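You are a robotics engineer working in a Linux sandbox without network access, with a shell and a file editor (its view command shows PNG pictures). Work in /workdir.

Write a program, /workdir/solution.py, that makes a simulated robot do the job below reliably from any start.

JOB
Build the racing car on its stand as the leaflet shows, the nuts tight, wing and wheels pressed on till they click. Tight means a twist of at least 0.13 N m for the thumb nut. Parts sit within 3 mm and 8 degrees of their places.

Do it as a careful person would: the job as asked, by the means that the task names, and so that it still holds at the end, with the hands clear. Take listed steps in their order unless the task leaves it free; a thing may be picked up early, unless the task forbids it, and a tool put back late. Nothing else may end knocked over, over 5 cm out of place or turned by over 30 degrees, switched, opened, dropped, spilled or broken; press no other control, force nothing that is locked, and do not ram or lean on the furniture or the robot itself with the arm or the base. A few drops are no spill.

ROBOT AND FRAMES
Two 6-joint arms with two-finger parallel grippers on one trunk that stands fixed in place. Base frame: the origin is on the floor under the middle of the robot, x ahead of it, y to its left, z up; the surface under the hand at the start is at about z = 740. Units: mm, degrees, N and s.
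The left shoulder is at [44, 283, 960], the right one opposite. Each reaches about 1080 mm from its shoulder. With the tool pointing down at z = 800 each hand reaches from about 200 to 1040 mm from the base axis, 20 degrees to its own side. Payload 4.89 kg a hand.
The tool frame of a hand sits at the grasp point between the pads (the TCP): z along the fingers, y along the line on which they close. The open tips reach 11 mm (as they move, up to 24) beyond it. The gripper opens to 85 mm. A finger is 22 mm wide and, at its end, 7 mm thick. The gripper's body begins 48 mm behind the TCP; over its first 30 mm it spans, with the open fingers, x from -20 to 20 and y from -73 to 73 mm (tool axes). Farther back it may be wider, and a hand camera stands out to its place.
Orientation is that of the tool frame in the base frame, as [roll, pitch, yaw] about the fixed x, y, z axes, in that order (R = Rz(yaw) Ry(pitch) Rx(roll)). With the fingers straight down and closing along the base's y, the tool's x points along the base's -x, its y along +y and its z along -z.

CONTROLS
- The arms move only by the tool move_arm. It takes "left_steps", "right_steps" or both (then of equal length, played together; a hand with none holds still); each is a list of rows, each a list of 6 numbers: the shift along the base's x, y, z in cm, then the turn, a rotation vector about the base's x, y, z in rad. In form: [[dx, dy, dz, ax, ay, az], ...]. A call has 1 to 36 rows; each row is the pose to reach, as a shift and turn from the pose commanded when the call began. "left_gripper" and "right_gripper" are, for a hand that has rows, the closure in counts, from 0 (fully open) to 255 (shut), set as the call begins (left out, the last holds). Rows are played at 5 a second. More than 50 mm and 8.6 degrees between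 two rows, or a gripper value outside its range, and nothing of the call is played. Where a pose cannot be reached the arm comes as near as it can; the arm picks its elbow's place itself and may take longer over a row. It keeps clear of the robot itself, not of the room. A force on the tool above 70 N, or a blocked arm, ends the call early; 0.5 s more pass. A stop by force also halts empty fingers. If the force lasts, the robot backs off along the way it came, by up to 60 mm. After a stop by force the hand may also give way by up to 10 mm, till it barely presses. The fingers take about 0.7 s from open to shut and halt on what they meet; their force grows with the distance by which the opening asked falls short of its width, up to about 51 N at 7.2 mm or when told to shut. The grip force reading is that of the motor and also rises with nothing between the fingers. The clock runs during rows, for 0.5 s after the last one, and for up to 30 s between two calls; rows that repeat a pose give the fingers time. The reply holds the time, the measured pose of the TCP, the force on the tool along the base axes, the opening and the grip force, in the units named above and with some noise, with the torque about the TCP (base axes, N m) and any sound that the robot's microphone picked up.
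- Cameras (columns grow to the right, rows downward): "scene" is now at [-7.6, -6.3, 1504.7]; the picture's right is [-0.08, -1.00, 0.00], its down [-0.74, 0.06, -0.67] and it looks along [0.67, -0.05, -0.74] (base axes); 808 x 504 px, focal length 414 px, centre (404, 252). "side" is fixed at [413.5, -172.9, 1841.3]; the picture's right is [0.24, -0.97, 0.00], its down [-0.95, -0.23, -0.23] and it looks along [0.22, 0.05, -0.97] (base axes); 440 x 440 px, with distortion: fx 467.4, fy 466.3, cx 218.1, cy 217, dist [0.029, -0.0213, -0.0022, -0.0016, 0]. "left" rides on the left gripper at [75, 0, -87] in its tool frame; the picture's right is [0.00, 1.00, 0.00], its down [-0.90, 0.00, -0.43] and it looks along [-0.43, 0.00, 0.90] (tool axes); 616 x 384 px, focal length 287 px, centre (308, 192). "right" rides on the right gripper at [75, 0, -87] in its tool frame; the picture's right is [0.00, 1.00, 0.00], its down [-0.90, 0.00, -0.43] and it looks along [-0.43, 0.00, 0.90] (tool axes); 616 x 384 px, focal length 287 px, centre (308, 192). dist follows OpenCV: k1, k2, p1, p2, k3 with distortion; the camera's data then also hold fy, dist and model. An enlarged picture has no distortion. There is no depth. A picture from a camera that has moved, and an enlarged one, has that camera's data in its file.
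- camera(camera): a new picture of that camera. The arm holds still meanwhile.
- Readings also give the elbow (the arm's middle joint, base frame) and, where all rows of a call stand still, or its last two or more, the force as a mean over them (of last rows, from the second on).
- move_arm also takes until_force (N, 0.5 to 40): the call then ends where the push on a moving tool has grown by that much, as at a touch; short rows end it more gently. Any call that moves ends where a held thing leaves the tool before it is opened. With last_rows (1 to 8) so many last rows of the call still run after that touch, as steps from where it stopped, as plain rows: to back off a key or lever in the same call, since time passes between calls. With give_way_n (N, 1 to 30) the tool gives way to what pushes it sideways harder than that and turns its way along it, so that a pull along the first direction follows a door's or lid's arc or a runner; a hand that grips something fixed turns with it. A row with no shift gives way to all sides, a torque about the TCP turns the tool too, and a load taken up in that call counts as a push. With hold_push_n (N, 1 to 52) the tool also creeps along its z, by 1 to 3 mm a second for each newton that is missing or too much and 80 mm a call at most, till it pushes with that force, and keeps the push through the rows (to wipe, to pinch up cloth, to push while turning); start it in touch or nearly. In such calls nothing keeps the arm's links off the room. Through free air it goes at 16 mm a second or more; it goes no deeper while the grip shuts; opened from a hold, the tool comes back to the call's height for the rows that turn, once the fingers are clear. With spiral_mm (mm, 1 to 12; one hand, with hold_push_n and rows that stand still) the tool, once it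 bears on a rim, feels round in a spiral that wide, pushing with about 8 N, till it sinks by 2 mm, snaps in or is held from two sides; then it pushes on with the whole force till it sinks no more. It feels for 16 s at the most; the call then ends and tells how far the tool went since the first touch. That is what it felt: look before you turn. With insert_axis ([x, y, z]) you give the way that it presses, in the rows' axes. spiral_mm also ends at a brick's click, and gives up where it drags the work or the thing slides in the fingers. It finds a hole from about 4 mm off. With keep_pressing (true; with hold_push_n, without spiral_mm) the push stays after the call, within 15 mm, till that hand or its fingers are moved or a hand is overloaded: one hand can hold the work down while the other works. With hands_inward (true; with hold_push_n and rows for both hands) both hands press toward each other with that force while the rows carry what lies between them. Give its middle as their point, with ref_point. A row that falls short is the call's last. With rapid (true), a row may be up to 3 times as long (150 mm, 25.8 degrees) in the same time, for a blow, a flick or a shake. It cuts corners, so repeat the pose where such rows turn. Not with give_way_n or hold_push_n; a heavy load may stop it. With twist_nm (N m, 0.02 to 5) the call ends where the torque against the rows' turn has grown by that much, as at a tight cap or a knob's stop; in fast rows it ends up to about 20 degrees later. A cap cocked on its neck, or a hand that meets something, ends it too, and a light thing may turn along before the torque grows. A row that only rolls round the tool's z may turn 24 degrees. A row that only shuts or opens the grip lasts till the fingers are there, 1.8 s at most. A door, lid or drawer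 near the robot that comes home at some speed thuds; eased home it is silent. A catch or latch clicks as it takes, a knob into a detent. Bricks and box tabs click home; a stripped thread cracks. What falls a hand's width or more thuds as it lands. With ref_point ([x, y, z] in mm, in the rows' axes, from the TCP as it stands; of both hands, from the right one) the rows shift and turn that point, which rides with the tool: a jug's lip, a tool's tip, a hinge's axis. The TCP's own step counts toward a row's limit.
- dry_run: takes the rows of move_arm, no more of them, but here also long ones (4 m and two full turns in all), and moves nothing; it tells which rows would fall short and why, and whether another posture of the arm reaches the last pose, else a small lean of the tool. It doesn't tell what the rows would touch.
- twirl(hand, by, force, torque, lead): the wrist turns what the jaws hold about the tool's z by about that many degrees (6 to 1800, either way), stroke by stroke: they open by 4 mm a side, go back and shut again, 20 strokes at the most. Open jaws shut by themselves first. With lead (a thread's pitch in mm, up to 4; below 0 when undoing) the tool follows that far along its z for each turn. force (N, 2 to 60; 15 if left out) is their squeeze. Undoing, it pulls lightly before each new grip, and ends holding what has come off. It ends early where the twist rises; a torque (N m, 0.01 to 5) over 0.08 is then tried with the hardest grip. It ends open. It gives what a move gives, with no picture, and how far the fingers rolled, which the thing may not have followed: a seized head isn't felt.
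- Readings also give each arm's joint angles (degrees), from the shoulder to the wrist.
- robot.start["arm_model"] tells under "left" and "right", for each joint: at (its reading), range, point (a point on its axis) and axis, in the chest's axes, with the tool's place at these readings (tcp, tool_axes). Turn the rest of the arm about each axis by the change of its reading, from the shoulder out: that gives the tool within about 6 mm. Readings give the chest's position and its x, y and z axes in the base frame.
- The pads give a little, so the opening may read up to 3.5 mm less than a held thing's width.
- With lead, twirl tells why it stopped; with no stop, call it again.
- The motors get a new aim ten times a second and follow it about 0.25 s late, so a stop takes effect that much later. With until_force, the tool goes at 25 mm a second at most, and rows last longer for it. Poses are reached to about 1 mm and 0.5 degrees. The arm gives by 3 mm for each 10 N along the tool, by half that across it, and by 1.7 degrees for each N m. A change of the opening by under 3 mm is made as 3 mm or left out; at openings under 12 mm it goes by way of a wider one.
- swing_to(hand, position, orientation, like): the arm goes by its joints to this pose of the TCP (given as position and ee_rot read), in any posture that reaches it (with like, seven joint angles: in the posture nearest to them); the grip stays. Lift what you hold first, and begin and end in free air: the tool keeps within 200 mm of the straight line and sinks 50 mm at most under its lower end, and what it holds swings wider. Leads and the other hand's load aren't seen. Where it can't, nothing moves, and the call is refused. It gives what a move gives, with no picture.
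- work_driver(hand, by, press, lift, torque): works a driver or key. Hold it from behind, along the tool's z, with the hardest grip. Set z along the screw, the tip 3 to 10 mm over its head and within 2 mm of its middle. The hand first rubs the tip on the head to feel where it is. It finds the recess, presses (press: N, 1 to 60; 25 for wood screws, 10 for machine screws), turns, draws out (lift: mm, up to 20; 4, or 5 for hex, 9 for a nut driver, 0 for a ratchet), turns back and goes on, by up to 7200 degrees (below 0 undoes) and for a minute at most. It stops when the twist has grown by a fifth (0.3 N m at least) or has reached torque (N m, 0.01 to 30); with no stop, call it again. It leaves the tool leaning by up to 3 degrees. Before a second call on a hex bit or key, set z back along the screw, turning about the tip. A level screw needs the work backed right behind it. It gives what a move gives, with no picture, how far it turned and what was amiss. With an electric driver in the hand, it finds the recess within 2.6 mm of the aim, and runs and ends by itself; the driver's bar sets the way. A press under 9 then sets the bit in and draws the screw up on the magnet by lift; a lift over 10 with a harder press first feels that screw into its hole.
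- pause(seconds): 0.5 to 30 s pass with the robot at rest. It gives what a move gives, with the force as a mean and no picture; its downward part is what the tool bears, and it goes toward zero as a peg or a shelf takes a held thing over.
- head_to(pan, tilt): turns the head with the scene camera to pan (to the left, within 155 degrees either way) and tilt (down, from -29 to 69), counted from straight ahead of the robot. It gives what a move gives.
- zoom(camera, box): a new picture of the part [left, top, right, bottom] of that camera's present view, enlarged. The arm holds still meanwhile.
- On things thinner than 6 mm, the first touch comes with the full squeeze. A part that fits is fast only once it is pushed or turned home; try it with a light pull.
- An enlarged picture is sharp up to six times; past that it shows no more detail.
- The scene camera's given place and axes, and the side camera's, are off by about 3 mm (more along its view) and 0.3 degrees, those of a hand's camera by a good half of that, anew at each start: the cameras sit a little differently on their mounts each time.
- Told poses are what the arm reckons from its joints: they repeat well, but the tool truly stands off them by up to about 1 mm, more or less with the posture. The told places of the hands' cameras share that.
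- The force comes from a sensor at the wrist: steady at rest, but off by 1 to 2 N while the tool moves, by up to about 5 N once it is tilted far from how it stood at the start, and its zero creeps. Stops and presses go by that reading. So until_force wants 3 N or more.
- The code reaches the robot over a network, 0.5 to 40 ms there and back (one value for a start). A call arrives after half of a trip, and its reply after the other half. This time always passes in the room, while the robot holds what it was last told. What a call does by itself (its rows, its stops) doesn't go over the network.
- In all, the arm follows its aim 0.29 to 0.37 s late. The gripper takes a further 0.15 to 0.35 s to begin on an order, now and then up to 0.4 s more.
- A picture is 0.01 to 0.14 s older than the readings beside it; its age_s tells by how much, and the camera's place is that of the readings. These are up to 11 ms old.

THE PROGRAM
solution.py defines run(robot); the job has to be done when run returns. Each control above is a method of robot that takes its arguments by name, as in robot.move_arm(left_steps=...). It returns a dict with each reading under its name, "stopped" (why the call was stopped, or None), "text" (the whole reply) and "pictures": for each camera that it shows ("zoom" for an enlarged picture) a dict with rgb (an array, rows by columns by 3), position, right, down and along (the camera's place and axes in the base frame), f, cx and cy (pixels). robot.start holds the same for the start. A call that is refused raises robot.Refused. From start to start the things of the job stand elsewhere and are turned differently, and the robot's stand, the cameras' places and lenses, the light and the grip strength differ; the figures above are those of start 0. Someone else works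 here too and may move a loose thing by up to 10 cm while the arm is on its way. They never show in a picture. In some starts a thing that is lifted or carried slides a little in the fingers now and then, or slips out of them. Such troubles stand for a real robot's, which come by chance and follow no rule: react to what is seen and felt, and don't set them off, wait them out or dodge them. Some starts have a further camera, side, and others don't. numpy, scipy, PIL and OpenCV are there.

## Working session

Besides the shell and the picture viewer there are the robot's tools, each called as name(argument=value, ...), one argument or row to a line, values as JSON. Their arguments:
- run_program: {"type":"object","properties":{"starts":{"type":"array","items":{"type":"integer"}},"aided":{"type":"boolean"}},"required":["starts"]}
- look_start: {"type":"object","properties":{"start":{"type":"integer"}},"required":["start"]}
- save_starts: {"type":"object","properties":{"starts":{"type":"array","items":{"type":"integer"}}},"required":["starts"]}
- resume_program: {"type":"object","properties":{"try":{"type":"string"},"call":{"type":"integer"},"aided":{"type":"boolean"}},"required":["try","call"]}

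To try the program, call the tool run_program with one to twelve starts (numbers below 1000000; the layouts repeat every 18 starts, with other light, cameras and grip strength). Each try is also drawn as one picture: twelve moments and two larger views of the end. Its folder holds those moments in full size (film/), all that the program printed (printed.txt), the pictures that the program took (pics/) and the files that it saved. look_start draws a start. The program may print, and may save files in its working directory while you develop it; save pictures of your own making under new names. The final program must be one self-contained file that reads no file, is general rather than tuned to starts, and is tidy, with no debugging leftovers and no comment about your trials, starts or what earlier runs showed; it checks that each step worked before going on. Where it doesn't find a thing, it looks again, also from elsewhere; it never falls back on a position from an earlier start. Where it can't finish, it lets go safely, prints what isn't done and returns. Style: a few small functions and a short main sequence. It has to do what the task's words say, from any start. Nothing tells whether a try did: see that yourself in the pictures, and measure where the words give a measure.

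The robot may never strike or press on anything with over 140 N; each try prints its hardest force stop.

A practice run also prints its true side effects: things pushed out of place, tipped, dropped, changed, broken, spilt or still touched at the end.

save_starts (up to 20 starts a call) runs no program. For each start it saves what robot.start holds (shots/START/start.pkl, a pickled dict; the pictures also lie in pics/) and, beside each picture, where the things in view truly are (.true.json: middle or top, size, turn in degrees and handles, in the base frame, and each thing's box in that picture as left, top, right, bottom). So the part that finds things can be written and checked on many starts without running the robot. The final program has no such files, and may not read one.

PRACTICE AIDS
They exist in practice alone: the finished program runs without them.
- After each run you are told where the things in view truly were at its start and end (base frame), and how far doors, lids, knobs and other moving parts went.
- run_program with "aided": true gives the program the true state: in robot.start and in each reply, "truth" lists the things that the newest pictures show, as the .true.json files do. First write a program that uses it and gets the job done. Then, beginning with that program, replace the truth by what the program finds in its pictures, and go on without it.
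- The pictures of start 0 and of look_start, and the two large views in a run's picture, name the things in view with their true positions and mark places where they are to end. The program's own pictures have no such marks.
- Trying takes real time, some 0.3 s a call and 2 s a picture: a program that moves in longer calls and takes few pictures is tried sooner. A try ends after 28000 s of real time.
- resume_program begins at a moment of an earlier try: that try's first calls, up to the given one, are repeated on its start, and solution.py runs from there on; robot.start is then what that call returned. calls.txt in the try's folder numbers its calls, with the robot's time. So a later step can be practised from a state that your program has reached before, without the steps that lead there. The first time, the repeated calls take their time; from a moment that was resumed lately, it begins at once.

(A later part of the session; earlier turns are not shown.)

```bash
cd /workdir; cat dev/xhaz3.py; cat src/b_models.py; cat src/e_parts.py
```

```text
# ---- experiment: bumper alone, set slightly twisted (A) or pushed square (B); then the gripped chassis is wiggled
def _rel(r):
    T = {t['name']: t for t in r.get('truth') or []}
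    if 'front bumper' not in T or 'car chassis' not in T: return None
    b, c = T['front bumper'], T['car chassis']
    return (np.array(b['centre']) - c['centre']).astype(int).tolist() + [int((b['yaw'] - c['yaw'] + 90) % 180 - 90)]
def _run(robot):
    bench = Bench(robot); persist(bench, find_car)
    spot(bench, head_views(bench), bumper, bumper.rests[:1]); inspect(bench)
    if not bench.loose: return
    persist(bench, fit, *STEPS[10])
    left, hand = bench.hands
    for h in bench.hands: park(bench, h)
    grasp = plan_grasp(bench, bench.car, [bench.stand], [hand], seated=True)
    travel(bench, hand, grasp.way_out, grasp.width + 8); hand.feel(grasp.tool, 6, 4); hand.grip(0); home = hand.aim; hand.way_out = grasp.way_out
    rng = np.random.default_rng()
    def tool(x, y, z): return bench.car.pose @ shift(x, y, z) @ turn('y', -12) @ turn('x', -12) @ DOWN @ shift(z=-tip(0))
    def wedged(r, what):
        o = _rel(r)
        if o and (o[2] > -17.5 and abs(o[1]) > 3 or abs(o[3]) > 5): _p('WEDGE', what, o); raise SystemExit('wedged')
    def twist():
        left.follow(left.line(tool(-158, 8, 85), 30))
        v, = left.look(around(apply(bench.car.pose, (-105, 0, 52)), 70)); v = v.behind(bench.blockers())
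        bench.car.pose = measure([v], CHASSIS, bench.car.pose, (1.5, 1, .7, .1, .1, .8))[0]
        seat = bench.car.pose @ shift(-128, 0, 43)
        p, share = measure([v.behind(s for s in v.blockers if s[0] is not BUMPER)], BUMPER, seat, (1, 1, .3, .1, .1, 1.5))
        return _six(inverse(seat) @ p)[[0, 1, 5]].round(2)
    def push(y, what):
        left.follow(left.line(tool(-160, y, 62), 30) + [tool(-153, y, 52)])
        left.feel(tool(-144, y, 52), 3, 2)
        wedged(play(robot, {left: [tool(-155, y, 52), tool(-160, y, 62)]}), what)
    left.grip(0); left.follow(straight(1, left.aim, tool(-175, 60, 250), 45)); left.move(tool(-175, 60, 85))
    twist(); gap0 = -150.2
    for k in range(26):
        how, side, notes = 'AB'[k % 2], rng.choice([-36, 36]), []
        if how == 'B' or k == 0:
            push(0, 'M push'); t = twist()
        if how == 'A':
            x = gap0
            for _ in range(10):
                left.follow(left.line(tool(-160, side, 62), 30) + [tool(-153, side, 52)] * 2)
                base = tool(-150.5, side, 52); play(robot, {left: [base] * 3})
                lack = x - apply(inverse(bench.car.pose) @ left.pose, (0, 0, tip(0)))[0]
                play(robot, {left: [shift(*base[:3, 3]) @ turn('y', -np.degrees(lack / 24)) @ shift(*-base[:3, 3]) @ base] * 3})
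                got = apply(inverse(bench.car.pose) @ left.pose, (0, 0, tip(0)))[0]
                wedged(play(robot, {left: [tool(-155, side, 52), tool(-160, side, 62)]}), 'A setting')
                t = twist(); notes.append((round(float(got), 1), float(t[2])))
                if 0.45 < abs(t[2]) < 1.1: gap0 = x - 0.2; break
                if abs(t[2]) >= 1.1: push(0, 'M push'); twist(); x -= 0.45
                else: x += 0.25
        for _ in range(2):
            wedged(robot.pause(seconds=4), f'{how} still {t}')
            for _ in range(2):
                poses = [shift(*rng.uniform(-1.3, 1.3, 2), 0) @ home @ turn('z', rng.uniform(-1, 1)) for _ in range(11)] + [home]
                wedged(play(robot, {hand: [p for p in poses for _ in range(3)]}), f'{how} moving {t}')
        _p('block', k, how, t, twist(), notes)


# ---------------------------------------------------------------- the kit

BOTH = (-1, 1)


def pocket(x, y, half_x, half_y, top):
    """A walled recess on the deck for a part of this half length and half width."""
    a, b = half_x + 0.45, half_y + 0.45
    rims = [box(x - a - w, x + a + w, y - b - w, y + b + w, z, z) for w, z in
            ((3.1, top), (3.1, 43), (0, 43), (0, top - 1.15))]
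    ends = [box(x + s * (a + 0.1), x + s * (a + 3), y - b - 3, y + b + 3, 43, top - 1.15, edges=False) for s in BOTH]
    sides = [box(x - a, x + a, y + s * (b + 0.1), y + s * (b + 3), 43, top - 1.15, edges=False) for s in BOTH]
    return rims + ends + sides


def labels(x0, x1, half_y, z0, z1, colour):
    """Patches of a colour on both sides of a part."""
    return [Solid(rounded(z0, z1, x0, x1, 0), s * half_y, s * half_y, "y", colour, facing=s) for s in BOTH]


def axle_unit(s):
    """Gearbox, tower, hubs, shock absorbers and axles at the front (-1) or the rear (1)."""
    solids = [box(s * 88.3, s * 111.4, -17.6, 17.6, 43, 67.4, "dark", 2),
              box(s * 91.1, s * 108.8, -49.8, 49.8, 43, 47.1, "dark", 1),
              box(s * 111.8, s * 114.3, -30.8, 30.8, 63.5, 87.4, "dark"),
              box(s * 97, s * 103, -47, 47, 53, 65, edges=False)]
    for t in BOTH:
        solids += [box(s * 93, s * 106.9, t * 46.5, t * 55.4, 44.1, 66.6, "dark", 2),
                   Solid([(t * y, z) for y, z in ((23.4, 78.8), (28.6, 81.2), (42.6, 51.2), (37.4, 48.8))],
                         s * 104, s * 111, "x", edges=False),
                   rod("y", 55.9, s * 100, 3, t * 55.4, t * 70.5), rod("z", s * 100.1, t * 11, 1.65, 67.7, 67.7)]
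    return solids


# The chassis's frame lies on the table under the middle of the stand, with x towards the car's rear.
STUDS = ((-73, 24), (45, 24))
CHASSIS = Model(
    box(-87.8, 87.8, -45.6, 45.6, 40, 43, "dark", 3), box(-136.7, -87.8, -22.8, 22.8, 40, 43, "dark", 2),
    box(87.8, 114, -22.8, 22.8, 40, 43, edges=False), box(114.2, 129.8, -29, 29, 86.5, 89.8, "dark", 1),
    *pocket(-14, 24, 48, 17, 49.8), *pocket(-56, -25, 17, 8, 49.8), *pocket(-12, -25, 15, 11, 49.8),
    *pocket(28, -25, 15, 13, 49.8), *pocket(70, 0, 13, 22, 55.8), *axle_unit(-1), *axle_unit(1),
    rod("z", 69, -37, 6.45, 43, 58.6), *[rod("z", x, y, 4.1, 43, 64.9) for x, y in STUDS],
    *[rod("z", x, y, 1.95, 64.9, 76) for x, y in STUDS], *[rod("z", 124, s * 22, 2.75, 89.8, 100) for s in BOTH],
    *[rod("z", -128, s * 15, 2.75, 43, 66) for s in BOTH], spacing=2.5)
STAND = Model(box(-64.3, 64.3, -48, 48, 0, 8), box(-50.5, 50.5, -38, 38, 8, 40), box(-35, 35, -54.5, 54.5, 28, 42.5))
LEAFLET = Model(Solid([(0, 180), (265, 325), (265, 327), (0, 374)], -210, 210, "y", "white"), spacing=8)
RACK = Model(box(-38, 38, -24, 42, -36, -22))
BLOCK = Model(rod("z", 0, 0, 27, -8, 2), rod("z", 0, 0, 9, 2, 14))

# A part's frame has the chassis's axes once the part is in place.
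CONTROLLER = Model(box(-14.95, 14.95, -12.9, 12.9, 0, 14, "dark", 1.5),
                   *[box(-13.65, 13.65, k * 3.84 - 0.9, k * 3.84 + 0.9, 14, 22.75, "red") for k in range(-3, 4)])
RECEIVER = Model(box(-14.85, 14.85, -10.85, 10.85, 0, 18.45, "yellow", 1.5),
                 box(8.5, 13.6, -8.55, 8.55, 18.75, 18.75, "dark"), box(-12, 5.1, -8.55, 8.55, 18.5, 18.5, "white"))
SERVO = Model(box(-16.95, 16.95, -7.9, 7.9, 0, 27.5, "purple", 1.5), rod("z", -8, 0, 5.3, 27.5, 31, "dark"),
              box(-22.9, -2.9, -3.1, 3.1, 31, 33.3, "white", 2.8), *labels(-12.1, 12.1, 7.9, 10.9, 22, "metal"))
MOTOR = Model(rod("y", 13, 0, 13.05, -13.8, 13.8, "green"), rod("y", 13, 0, 4.2, -22, 22),
              *[rod("y", 13, 0, 12.9, s * 13.8, s * 20.65, "metal") for s in BOTH])
BATTERY = Model(box(-47.8, 47.8, -16.85, 16.85, 0, 21.9, "white", 2),
                *[box(s * 7.4, s * 36.6, -16.85, 16.85, 21.9, 21.9, "blue") for s in BOTH],
                *labels(-36.6, -7.4, 16.85, 1.5, 21.9, "blue"), *labels(7.4, 36.6, 16.85, 1.5, 21.9, "blue"))
STRAP = Model(box(-66, 66, -8, 8, 0, 3.2, "orange", 3), box(-21.8, 21.8, -5.8, 5.8, 3.2, 14.5, "orange", 1.5),
              *[rod("z", s * 59, 0, 2.55, 3.2, 3.2) for s in BOTH])
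NUT = Model(rod("z", 0, 0, 9.2, 2.9, 12.9, "yellow"),
            *[rod("z", 0, 0, 9.2, z, z, "brass", edges=False) for z in (2.9, 12.9)], rod("z", 0, 0, 6, 0, 2.9, "brass"),
            rod("z", 0, 0, 2.1, 12.95, 12.95), rod("z", 0, 0, 2.1, -0.05, -0.05, facing=-1), spacing=1.0)
AERIAL = Model(rod("z", 0, 0, 2.7, 0, 16), rod("z", 0, 0, 4.45, 16, 33, "dark"), rod("z", 0, 0, 3, 33, 36, edges=False),
               rod("z", 0, 0, 1.85, 36, 112.5, "pink"), rod("z", 0, 0, 2.1, 112.5, 120, "dark"))
WING = Model(box(-17, 15, -52, 52, 0, 4, "white"), box(-14.8, 14.7, -4.85, 4.85, 4, 16, "white", 1),
             Solid([(0, 15), (4, 15), (12, 27.6), (9, 27.6)], -52, 52, "y", "white"),
             *[Solid([(0, -17), (7.2, -17), (20.1, 6.1), (20.1, 29), (0, 29)], s * 52, s * 55, "y", "red")
               for s in BOTH], *[rod("z", 0, s * 22, 3.1, 4, 4) for s in BOTH])
BUMPER = Model(box(-10, 10, -46, 46, 0, 16.35, "grey", 9), *[rod("z", 0, s * 15, 3.2, 16.4, 16.4) for s in BOTH])
WHEEL = Model(rod("y", 0, 0, 27.7, -10.3, 10.3, "dark"), rod("y", 0, 0, 25.9, -11.9, 11.9, "dark"),
              rod("y", 0, 0, 18.9, -11.95, -11.95, "yellow", facing=-1), rod("y", 0, 0, 18.9, 11.95, 11.95, "dark"))


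# ---------------------------------------------------------------- the gripper

WIDEST = 85.2
CAMERA = shift(75, 0, -87) @ turn("zy", (90, -25.5))
# The camera's case, the plug and the wrist, with room to spare.
BULK = Model(box(40, 102, -24, 24, -125, -76), box(-58, -30, -21, 21, -127, -77), rod("z", 0, 0, 44, -305, -96))


def tip(opening):
    """How far the finger tips reach beyond the tool's origin."""
    return np.sqrt(57.5 ** 2 - (opening / 2 - 5.5) ** 2) - 33


@cache
def gripper(opening):
    inner, end, shut = opening / 2, tip(opening), 1 - opening / WIDEST
    knuckle = (70 - 8 * shut ** 2, -92 + 25 * shut)
    solids = [Solid([(-20, -48), (20, -48), (43, -80), (43, -100), (-43, -100), (-43, -80)], -20, 20, "x"),
              rod("z", 0, 0, 38, -205, -98), box(-54, -30, -17, 17, -123, -81), box(30, 70, -6, 6, -127, -100)]
    for s in BOTH:
        links = [(inner, end - 38), (inner + 13, end - 37), (inner + 31, end - 44), (knuckle[0] + 1, knuckle[1] + 4),
                 (knuckle[0] - 5, knuckle[1] - 5), (14, -86), (8, -80)]
        solids += [box(-11, 11, s * inner, s * (inner + 7.5), end - 37.5, end),
                   box(-7.5, 7.5, s * (inner + 7), s * (inner + 13.5), end - 40, end - 6),
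                   Solid([(s * y, z) for y, z in links], -17, 17, "x")]
    return Model(*solids)


def pads(opening):
    """The edges of both finger tips that the hand's camera sees."""
    inner, end = opening / 2, tip(opening)
    face = [(end - 37.5, -11), (end - 37.5, 11), *rounded(end - 20, end, -11, 11, 3.6)]
    flanks = [rounded(*sorted((s * (inner + 1.45), s * (inner + 6.65))), end - 37.45, end - 3.6, 0) for s in BOTH]
    return Model(*[Solid(face, s * inner, s * (inner + 1.45), "y") for s in BOTH],
                 *[Solid(flank, 11, 11, "x") for flank in flanks], spacing=0.7)


# ---------------------------------------------------------------- the parts and their places

ONE_WAY = [np.eye(4)]
TWO_WAYS = [np.eye(4), turn("z", 180)]
UP = np.array([0.0, 0.0, 1.0])


SIDES, ENDS, BACK = (("x", 90), ("x", -90)), (("y", 90), ("y", -90)), (("x", 180),)


def any_way(axis):
    return [turn(axis, angle) for angle in range(0, 360, 15)]


@dataclass(eq=False)
class Kind:
    """A sort of part."""
    name: str
    model: Model
    colour: str             # the colour by which it is spotted
    twins: list             # turns that make no difference to it
    grips: list             # points to grip, each with the axis along which the fingers close and the width there
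    tumbles: tuple          # turns from its usual way to lie to the other ones
    travel: float           # how far it slides into its place
    short: float = 0.0      # how much of that is left to do once it has been led in
    push: float = 3.0       # the force with which it is led in; more would tip the car or twist it in the fingers
    snaps: bool = False     # whether it is pressed home from there before it is let go
    inward: tuple = (0, 0, -1)
    plain: float = 0.5      # the score from which it counts as plainly seen
    count: int = 1
    holder: Model = None    # what it stands in until it is taken

    def on_table(self, turned):
        return shift(z=-apply(turned, self.model.corners)[:, 2].min()) @ turned

    @cached_property
    def rests(self):
        """Its ways to lie, the usual one first, each as a pose over the table and the yaw after which it repeats."""
        poses = [shift(z=-(self.holder or self.model).low[2]), *(self.on_table(turn(*way)) for way in self.tumbles)]
        return [(pose, 360 // sum((pose @ twin)[2, :3] @ pose[2, :3] > 0.99 for twin in self.twins)) for pose in poses]

    def tumbled(self, pose):
        """By how many degrees a pose is off the usual way to lie."""
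        return min(np.degrees(np.arccos(np.clip((pose @ twin)[2, 2], -1, 1))) for twin in self.twins)

    def leaning(self, rest):
        """Poses just over the table, level or on an edge, from which it falls into a rest."""
        yield shift(z=4) @ rest
        corners, middle = apply(rest, self.model.corners), apply(rest, self.model.middle)
        foot = corners[corners[:, 2] < 1] - middle
        for angle, yaw in product((30, 45, 60), range(0, 360, 90)):
            leant = turn("zy", (yaw, angle))
            if apply(leant, foot)[:, 0].max() > 0.2 * np.linalg.norm(apply(leant, foot)[:, ::2], axis=1).max():
                yield shift(z=4) @ self.on_table(leant @ rest)

    @cached_property
    def holds(self):
        """The ways to hold it: the tool's pose in its frame, the width there, and how poor a hold that is."""
        holds = []
        for rank, (point, axis, width) in enumerate(self.grips):
            for lean, roll, aside, depth in product(range(0, 360, 15), (0, 180), (0, -7, 7), (9, 6, 3, 1, -1.5)):
                facing = turn("x", 90 * (axis == "z")) @ turn("zyz", (roll, 180 + lean, 90 * (axis == "x")))
                hold = shift(*point) @ facing @ shift(aside, 0, depth - tip(width))
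                covers = depth + (6 - abs(aside) / 2) * abs(np.sin(np.radians(2 * lean))) >= 3
                if covers and not collide(self.model, np.eye(4), gripper(round(width + 4)), hold, 1.2):
                    holds.append((hold, width, 2 * (9 - depth) + 2 * abs(aside) + rank))
        return holds


@dataclass(eq=False)
class Thing:
    """A part with its pose. It is `sure` once a hand has seen it there from near by."""
    kind: Kind
    pose: np.ndarray
    sure: bool = False

    @property
    def middle(self):
        return apply(self.pose, self.kind.model.middle)

    @property
    def bottom(self):
        return apply(self.pose, self.kind.model.corners)[:, 2].min()

    def holder(self):
        stands = self.kind.holder and abs(self.pose[2, 3] + self.kind.holder.low[2] - TABLE) < 2.5
        return [(self.kind.holder, self.pose)] if stands else []


chassis = Kind("chassis", CHASSIS, "dark", ONE_WAY, [((-12, -3.5, 48), "y", 20.1)], (("x", 0),), 3,
               plain=0.35, holder=STAND)
controller = Kind("controller", CONTROLLER, "red", TWO_WAYS,
                  [((0, 0, 13), "y", 25.8), ((0, 0, 13), "x", 29.9), ((0, 0, 11.4), "z", 22.7)],
                  (SIDES[0], ENDS[0], *BACK), 7, push=5.5)
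receiver = Kind("receiver", RECEIVER, "yellow", ONE_WAY,
                [((0, 0, 12.5), "y", 21.7), ((0, 0, 12.5), "x", 29.7), ((0, 0, 9.3), "z", 18.6)],
                SIDES + ENDS + BACK, 7, push=5.5)
servo = Kind("servo", SERVO, "purple", ONE_WAY,
             [((0, 0, 19), "y", 15.8), ((0, 0, 16), "x", 33.9), ((0, 0, 8), "x", 33.9), ((13, 0, 13.75), "z", 27.5)],
             (*SIDES, ("y", 90), ("y", -79)), 7, push=5)
motor = Kind("motor", MOTOR, "green", TWO_WAYS,
             [((0, 0, 21.5), "y", 44), *[((0, y, 13), "x", 26.1) for y in (0, -8, 8)]], SIDES[:1], 11.5)
battery = Kind("battery", BATTERY, "blue", TWO_WAYS,
               [*[((x, 0, 15), "y", 33.8) for x in (0, -28, 28)], ((0, 10, 11), "z", 22)], (SIDES[0], ENDS[0], *BACK),
               7, push=5.5)
strap = Kind("strap", STRAP, "orange", TWO_WAYS,
             [*[((x, 0, 11.5), "y", 11.6) for x in (0, -12, 12)], ((0, 0, 1.6), "y", 16), ((0, 3, 7.25), "z", 14.5),
              *[((x, 3, 1.6), "z", 3.2) for x in (-42, 42)]],
             (("x", 101), *BACK), 11, push=4.5)
nut = Kind("thumb nut", NUT, "yellow", any_way("z"), [((0, 0, z), "y", 18.9) for z in (7, 5)], (SIDES[0], *BACK), 8,
           short=3.7, push=4, count=2)
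aerial = Kind("aerial", AERIAL, "pink", any_way("z"), [((0, 0, 104), "y", 4.4), ((0, 0, 27), "y", 9.8)],
              (("x", 91.5),), 16, plain=0.35, holder=BLOCK)
wing = Kind("wing", WING, "white", ONE_WAY,
            [((0, 0, 12.5), "y", 9.7), *[((5.3, y, 6), "x", 44.6) for y in (0, -30, 30)]],
            SIDES + ENDS[:1] + BACK, 10.2, short=2, snaps=True)
bumper = Kind("bumper", BUMPER, "grey", TWO_WAYS,
              [((0, 0, 13), "x", 20), *[((0, s * 38.5, 15), "x", 20) for s in BOTH],
               *[((4, y, 8.2), "z", 16.4) for y in (0, -26, 26)]],
              ENDS[:1], 23, short=18)
wheel = Kind("wheel", WHEEL, "dark", any_way("y"), [((0, 0, 0), "x", 55.4), ((0, 0, 21), "y", 23.8)],
             (("x", 0), *SIDES), 15, short=4, push=5, snaps=True, inward=(0, 1, 0), count=4, holder=RACK)
# The easiest to tell come first, so that what they cover is not taken for one of the others.
KINDS = (wheel, battery, strap, wing, servo, motor, controller, aerial, receiver, nut, bumper)

# The leaflet's steps, with the seats in the chassis's frame.
STEPS = [(controller, shift(28, -25, 43)), (receiver, shift(-12, -25, 43)), (servo, shift(-56, -25, 43)),
         (motor, shift(70, 0, 44.5)), (battery, shift(-14, 24, 43)), (strap, shift(-14, 24, 65)),
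         *[(nut, shift(x, y, 68.2)) for x, y in STUDS],
         (aerial, shift(69, -37, 43)), (wing, shift(124, 0, 89.8)), (bumper, shift(-128, 0, 43)),
         *[(wheel, shift(x, s * 67.4, 56) @ turn("z", 90 + s * 90)) for x in (100, -100) for s in BOTH]]
```

```bash
cd /workdir; cat dev/jumps.py | head -40; cat dev/t_ev.py | head -50; cat dev/wrap.py; cat dev/lg.sh
```

```text
"""jumps.py RUN..: things whose truth jumps while no hand is near"""
import pickle,numpy as np,sys,glob
for run in sys.argv[1:]:
  for f in sorted(glob.glob(f'/workdir/runs/{run}*/log.pkl')):
    L=pickle.load(open(f,'rb')); last={}; hands=None; print(f)
    for n,(name,a,r) in enumerate(L):
        prev=hands
        if r.get('left_position') is not None: hands=np.array([r['left_position'],r['right_position']])
        now={}
        for t in r.get('truth') or []: now.setdefault(t['name'],[]).append(np.array(t['centre']))
            if k in last and len(v)==len(last[k][0]) and prev is not None and last[k][1]==n-1:
                for c in v:
                    d=[np.linalg.norm(c-o) for o in last[k][0]]; o=last[k][0][int(np.argmin(d))]
                    if min(d)>3.5 and min(np.linalg.norm(prev-o,axis=1).min(),np.linalg.norm(hands-c,axis=1).min())>48 and 'wheel' not in k and 'nut' not in k and (o[2]<770 or 'bumper' in k) and 'aerial' not in k:
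                        print('  ',n,r.get('t'),k,o,'->',c,'hands',np.linalg.norm(prev-o,axis=1).round(),np.linalg.norm(hands-o,axis=1).round(),[x for x in a if 'steps' in x or 'grip' in x],r.get('heard') or '')
            last[k]=(v,n)
import pickle,sys,glob,numpy as np
for spec in sys.argv[1:]:
    run,a,b=spec.split('@'); L=pickle.load(open(glob.glob(f'/workdir/runs/{run}*/log.pkl')[0],'rb')); print('==',run)
    for i in range(int(a),min(int(b),len(L))):
        n,k,r=L[i]; T={t['name']:t for t in r.get('truth') or []}
        f=lambda nm:(lambda t:t and (*np.int32(t['centre']).tolist(),int(t['yaw']),t['tilt']))(T.get(nm))
        if 'left_position' not in r: continue
        g=lambda s:f"{s[0]}{np.round(r[s+'_position'],1).tolist()} F{np.round(r[s+'_contact_force']).astype(int).tolist()} o{r[s+'_opening']:.0f}"
        print(i,n[:4],r['t'],g('left'),g('right'),f('front bumper'),f('car chassis'),r.get('heard') or '',(r.get('stopped') or '')[:20])


# ================================================================ practice-only logging
import pickle as _pk, time as _tm, traceback as _tb, os as _os, sys as _sys
np.set_printoptions(suppress=True, linewidth=200, precision=2)
_TN = {'finned controller': controller, 'small receiver': receiver, 'steering servo': servo, 'car motor': motor, 'car battery': battery, 'battery strap': strap,
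       'thumb nut': nut, 'aerial tube': aerial, 'rear wing': wing, 'front bumper': bumper, 'racing wheel': wheel, 'car chassis': chassis}
class _Spy:
    def __init__(s, robot, replay=()):
        s._on = 0; s.r, s.log, s.replay, s.t, s.truth, s.Refused = robot, [], list(replay), 0, None, robot.Refused
        s.start = s.replay.pop(0)[2] if s.replay else robot.start
        s.log.append(('start', {}, s._pack(s.start)))
        if replay: s.start = s._unpack(s.start)
    def _pack(s, r):
        r = dict(r); r['pictures'] = {k: dict(p, rgb=p['rgb'] if isinstance(p['rgb'], bytes) else cv2.imencode('.png', p['rgb'], [16, 1])[1].tobytes()) for k, p in (r.get('pictures') or {}).items()}
        return r
    def _unpack(s, r):
        return dict(r, pictures={k: dict(p, rgb=cv2.imdecode(np.frombuffer(p['rgb'], np.uint8), 1)) for k, p in r['pictures'].items()})
    def __getattr__(s, name):
        def call(**a):
            if len(s.log) > 2600: raise SystemExit('call cap')
            if s.replay:
                n, a0, r = s.replay.pop(0)
                if n != name: raise SystemExit(f'replay diverged at call {len(s.log)}: {n} vs {name}')
                s.log.append((n, a0, r)); r = s._unpack(r)
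            else:
                r = getattr(s.r, name)(**a); s.log.append((name, a, s._pack(r if name in ('camera', 'zoom') else dict(r, pictures={}))))
            s.t = r.get('t', s.t)
            if name in ('camera', 'zoom'): s.truth = r.get('truth')
            _T = {t['name']: t['centre'] for t in r.get('truth') or []}
            if 'front bumper' in _T and 'car chassis' in _T and getattr(s, '_on', 0) == 1 and _T['front bumper'][2] - _T['car chassis'][2] > -17.5 and abs(_T['front bumper'][1] - _T['car chassis'][1]) > 3.5:
                s._on = 2; _p('JUMP', _T['front bumper'], _T['car chassis'])
            odd = [l for l in r['text'].split('\n') if l and not l.startswith(('left', 'right', 'chest', 'head', 't:'))] if name not in ('camera', 'zoom') else []
            odd = [l[:110] for l in odd if 'changed by as much' not in l and not l.startswith('strokes')]
            if odd: _p('   !', name, odd)
            return r
        return call
_S = None
_out = None
def _p(*a): print(f'[{len(_S.log) - 1} {_S.t:.0f}s]', *a, flush=True, file=_out)
def _six(T): return np.r_[T[:3, 3], np.degrees(Rotation.from_matrix(T[:3, :3]).as_rotvec())]
def _xyh(T): return np.r_[T[:3, 3], heading(T)].round(1)
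def _true(kind, point):
    c = [t for t in _S.truth or [] if _TN.get(t['name']) is kind]
    if not c: return ''
    t = min(c, key=lambda t: np.linalg.norm(t['centre'] - point)); return f"true-est {(t['centre'] - point).round(1)} yaw {t.get('yaw')} tilt {t.get('tilt')}"
def _hook(name, after=None, before=None):
    f = globals()[name]
    def g(*a, **k):
        t0 = _tm.process_time(); b = before(*a, **k) if before else None
        r = f(*a, **k)
        if after: after(r, b, _tm.process_time() - t0, *a, **k)
        return r
    globals()[name] = g
_last = {}
def _keep(n): return lambda r, *a, **k: _last.__setitem__(n, r)
_hook('recognise_askew', lambda r, b, t, *a: _p('  askew', f'{r[0]:.2f}', _six(r[1]).round(1), f'{t:.0f}s'))
_hook('unseated', lambda r, b, t, bench: _p('UNSEATED', [k.name for k, _ in r]))
_hook('verdict', lambda r, b, t, *a: (len(a) < 5 or a[4] != (3, 5, 3, 3, 3, 6)) and _last.__setitem__('verdict', r)); _hook('ranked', _keep('ranked')); _hook('measure', lambda r, b, t, views, model, *a: model is CHASSIS and _last.__setitem__('carshare', r[1]))
_lean = lambda T: round(np.degrees(np.arccos(min(1, -T[2, 2]))))
_hook('find_car', lambda r, b, t, bench: _p('car', _xyh(bench.stand), 'leaflet y', (inverse(bench.stand) @ bench.fixtures[1][1])[1, 3].round(), [_six(inverse(CAMERA) @ h.mount) for h in bench.hands]))
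_hook('spot', lambda r, b, t, bench, views, kind, rests: _p('spot', kind.name, [_xyh(x.pose).round().tolist() for x in bench.loose[b:]], f'{t:.1f}s'), lambda bench, *a: len(bench.loose))
_hook('confirm', lambda r, b, t, bench, thing: _p('confirm', thing.kind.name, round(thing.kind.tumbled(thing.pose)), thing.sure, f"{_last['ranked'][0][0]:.2f} v{sum(n == 'zoom' for n, _, _ in _S.log[b[1]:])}", _xyh(thing.pose), 'moved', np.round(apart(b[0], thing.pose), 1), _true(thing.kind, thing.middle)), lambda bench, thing: (thing.pose, len(_S.log)))
_hook('lies_as_known', lambda r, b, t, bench, hand, thing: _p('last look', thing.kind.name, r, f"{_last['verdict'][0]:.2f}", np.round(apart(b, _last['verdict'][1]), 1), _true(thing.kind, thing.middle)), lambda bench, hand, thing: _last.__setitem__('verdict', (-1, thing.pose)) or thing.pose)
_hook('plan_grasp', lambda r, b, t, bench, thing, goals, hands, seated=False: _p('plan', thing.kind.name, 'seat' if seated else 'aside', r and (r.hand.side, _lean(r.tool), _lean(r.goal @ r.hold), apply(r.hold, (0, 0, tip(r.width))).round(1), _xyh(r.goal).round()), f'{t:.1f}s'))
_hook('plan_handover', lambda r, b, t, bench, thing, *a: _p('plan', thing.kind.name, 'over', r and [(g.hand.side, _lean(g.tool), _lean(g.goal @ g.hold), apply(g.hold, (0, 0, tip(g.width))).round(1)) for g in r], f'{t:.1f}s'))
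_hook('plan_drag', lambda r, b, t, bench, thing: _p('plan', thing.kind.name, 'drag', r and (r[0].side, _lean(r[2]), r[3][:2, 3]), f'{t:.1f}s'))
_hook('pick', lambda r, b, t, bench, thing, grasp: _p('picked', thing.kind.name, grasp.hand.opening))
_hook('sight_load', lambda r, b, t, hand, views: _p('  hold', f'{r:.2f}', _six(inverse(shift(z=tip(hand.width) - 5)) @ inverse(hand.hold) @ b @ shift(z=tip(hand.width) - 5))), lambda hand, views: hand.hold)
_hook('sight_car', lambda r, b, t, bench, hand, *f: _p('  car', hand.side, _six(inverse(bench.stand) @ bench.car.pose), f"{_last.get('carshare', 0):.2f}"))
_hook('sits', lambda r, b, t, bench, kind, seat, hand=None: _p('SEAT', kind.name, r, len(_S.log) - b, f"{_last['verdict'][0]:.2f}", _six(inverse(bench.car.pose @ seat) @ _last['verdict'][1]).round(1), _true(kind, apply(bench.car.pose @ seat, kind.model.middle))), lambda *a: len(_S.log))
_hook('off_seat', lambda r, b, t, *a: _sys._getframe(2).f_code.co_name == 'insert' and r[0] < a[1].load.kind.travel + 1.6 and _p('  left', round(r[0], 2), r[1]))
def _bump(r, b, t, bench, hand, *f):
    if any(k is bumper for k, _ in bench.fitted):
        _S._on = _S._on or 1; seat = bench.car.pose @ shift(-128, 0, 43)
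        vs = [v.behind(s for s in v.blockers if s[0] is not BUMPER) for v in r]; n = sum(len(v.visible(BUMPER, seat)) for v in vs)
        if n > 150:
            p, share = measure(vs, BUMPER, seat, (1, 1, .3, .1, .1, 1.5)); _p('  bump', n, f'{share:.2f}', _six(inverse(seat) @ p)[[0, 1, 5]])
_hook('sight_car', _bump)
_feel = Hand.feel
def _feel2(h, goal, force, step):
    r = _feel(h, goal, force, step)
    if _sys._getframe(1).f_code.co_name != 'insert' and (r or step < 2): _p('  feel', r, 'goal-pose', gap(h.pose, goal)[0], 'F', h.force)
    return r
Hand.feel = _feel2
_play = play
def play(robot, paths, *a, **k):
    r = _play(robot, paths, *a, **k)
    if len(paths) > 1 and _sys._getframe(2).f_locals.get('force', 0) in (5, 10, 15, 19, 28, 30, 37, 45, 46, 54, 57) or 'snap' in r['text'] and len(paths) > 1: _p('  sq', *[f'{h.side[0]} {h.pose[:3, 3]} F{h.force - h.idle_force}' for h in paths])
    return r
_print = print
def print(*a, **k):
    if 'file' not in k and str(a[0]).startswith(('Setback', 'Stopped')):
        _p('TROUBLE', a[0], [f.name for f in _tb.extract_tb(_sys.exc_info()[2]) if f.name != 'g'][1:])
    _print(*a, **k)

def _names(): return {id(v): k for k, v in globals().items() if isinstance(v, (Model, Kind)) and not k.startswith('_')}
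def _dump(b):
    n = _names(); cam = lambda c: (dict(c.first, rgb=np.zeros_like(c.first['rgb'])), c.gains)
    return dict(eye=b.eye, car=b.car.pose, stand=b.stand, fixtures=[(n[id(m)], p) for m, p in b.fixtures], loose=[(n[id(t.kind)], t.pose, t.sure) for t in b.loose],
                fitted=[(n[id(k)], s) for k, s in b.fitted], head=cam(b.head), hands=[(h.mount, h.aim, h.pose, h.opening, cam(h.camera)) for h in b.hands])
def _load(b, d):
    g = globals()
    b.eye, b.car, b.stand = d['eye'], Thing(chassis, d['car'], True), d['stand']
    b.fixtures = [(g[m], p) for m, p in d['fixtures']]; b.loose = [Thing(g[k], p, s) for k, p, s in d['loose']]; b.fitted = [(g[k], s) for k, s in d['fitted']]
    b.head.first, b.head.gains = d['head']
    for h, (h.mount, h.aim, h.pose, h.opening, (h.camera.first, h.camera.gains)) in zip(b.hands, d['hands']): pass
_states = {}
def _save(r, b, t, bench, *a):
    _states[len(_S.log) - 1] = _dump(bench); _p('STATE', len(bench.fitted))
_hook('fit', _save); _hook('seat_chassis', _save)
_run = run
REPLAY = None
STATE = None
def run(robot):
    global _S, _out, find_car, clear_stand, seat_chassis, STEPS
    if not type(robot).__name__ == 'Off': _out = open('log.txt', 'w')
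    _S = _Spy(robot, _pk.load(open(REPLAY[0], 'rb'))[:REPLAY[1] + 1] if REPLAY else ())
    if STATE:
        state = _pk.load(open(f'/workdir/runs/{STATE[0]}/states.pkl', 'rb'))[STATE[1]]
        if not REPLAY:
            whole = _pk.load(open(f'/workdir/runs/{STATE[0]}/log.pkl', 'rb'))
            _S.start = _S._unpack(whole[0][2]); _S.log = whole[:1] + [(n, a, dict(r, pictures={})) for n, a, r in whole[1:STATE[1] + 1]]
        else:
            _S.log += [(n, a, r) for n, a, r in _S.replay[:STATE[1]]]; _S.replay = _S.replay[STATE[1]:]
        _states[STATE[1]] = state
        find_car, clear_stand, seat_chassis, STEPS = lambda bench: _load(bench, state), lambda bench: None, lambda bench: None, STEPS[len(state['fitted']):]
    t0 = _tm.time()
    try: _run(_S)
    except SystemExit as e: _p("exit", e)
    except BaseException: _p(_tb.format_exc()); print(_tb.format_exc()[-300:])
    finally:
        _p('END real', round(_tm.time() - t0), 'cpu', round(_tm.process_time()))
        if not type(robot).__name__ == 'Off': _pk.dump(_S.log, open('log.pkl', 'wb')); _pk.dump(_states, open('states.pkl', 'wb'))
#!/bin/sh
# lg.sh [RUN]: short log
for d in $(ls -d /workdir/runs/${1:-$(ls /workdir/runs | tail -1 | cut -c1-3)}*); do echo "== $d"; grep -v 'spot\|confirm.*True\|  car\|  hold\|last look.*True\|picked\|  sq\|STATE\|  left\|  feel' $d/log.txt | cut -c1-${W:-190} | sed 's/  */ /g; s/array//g'; done
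```

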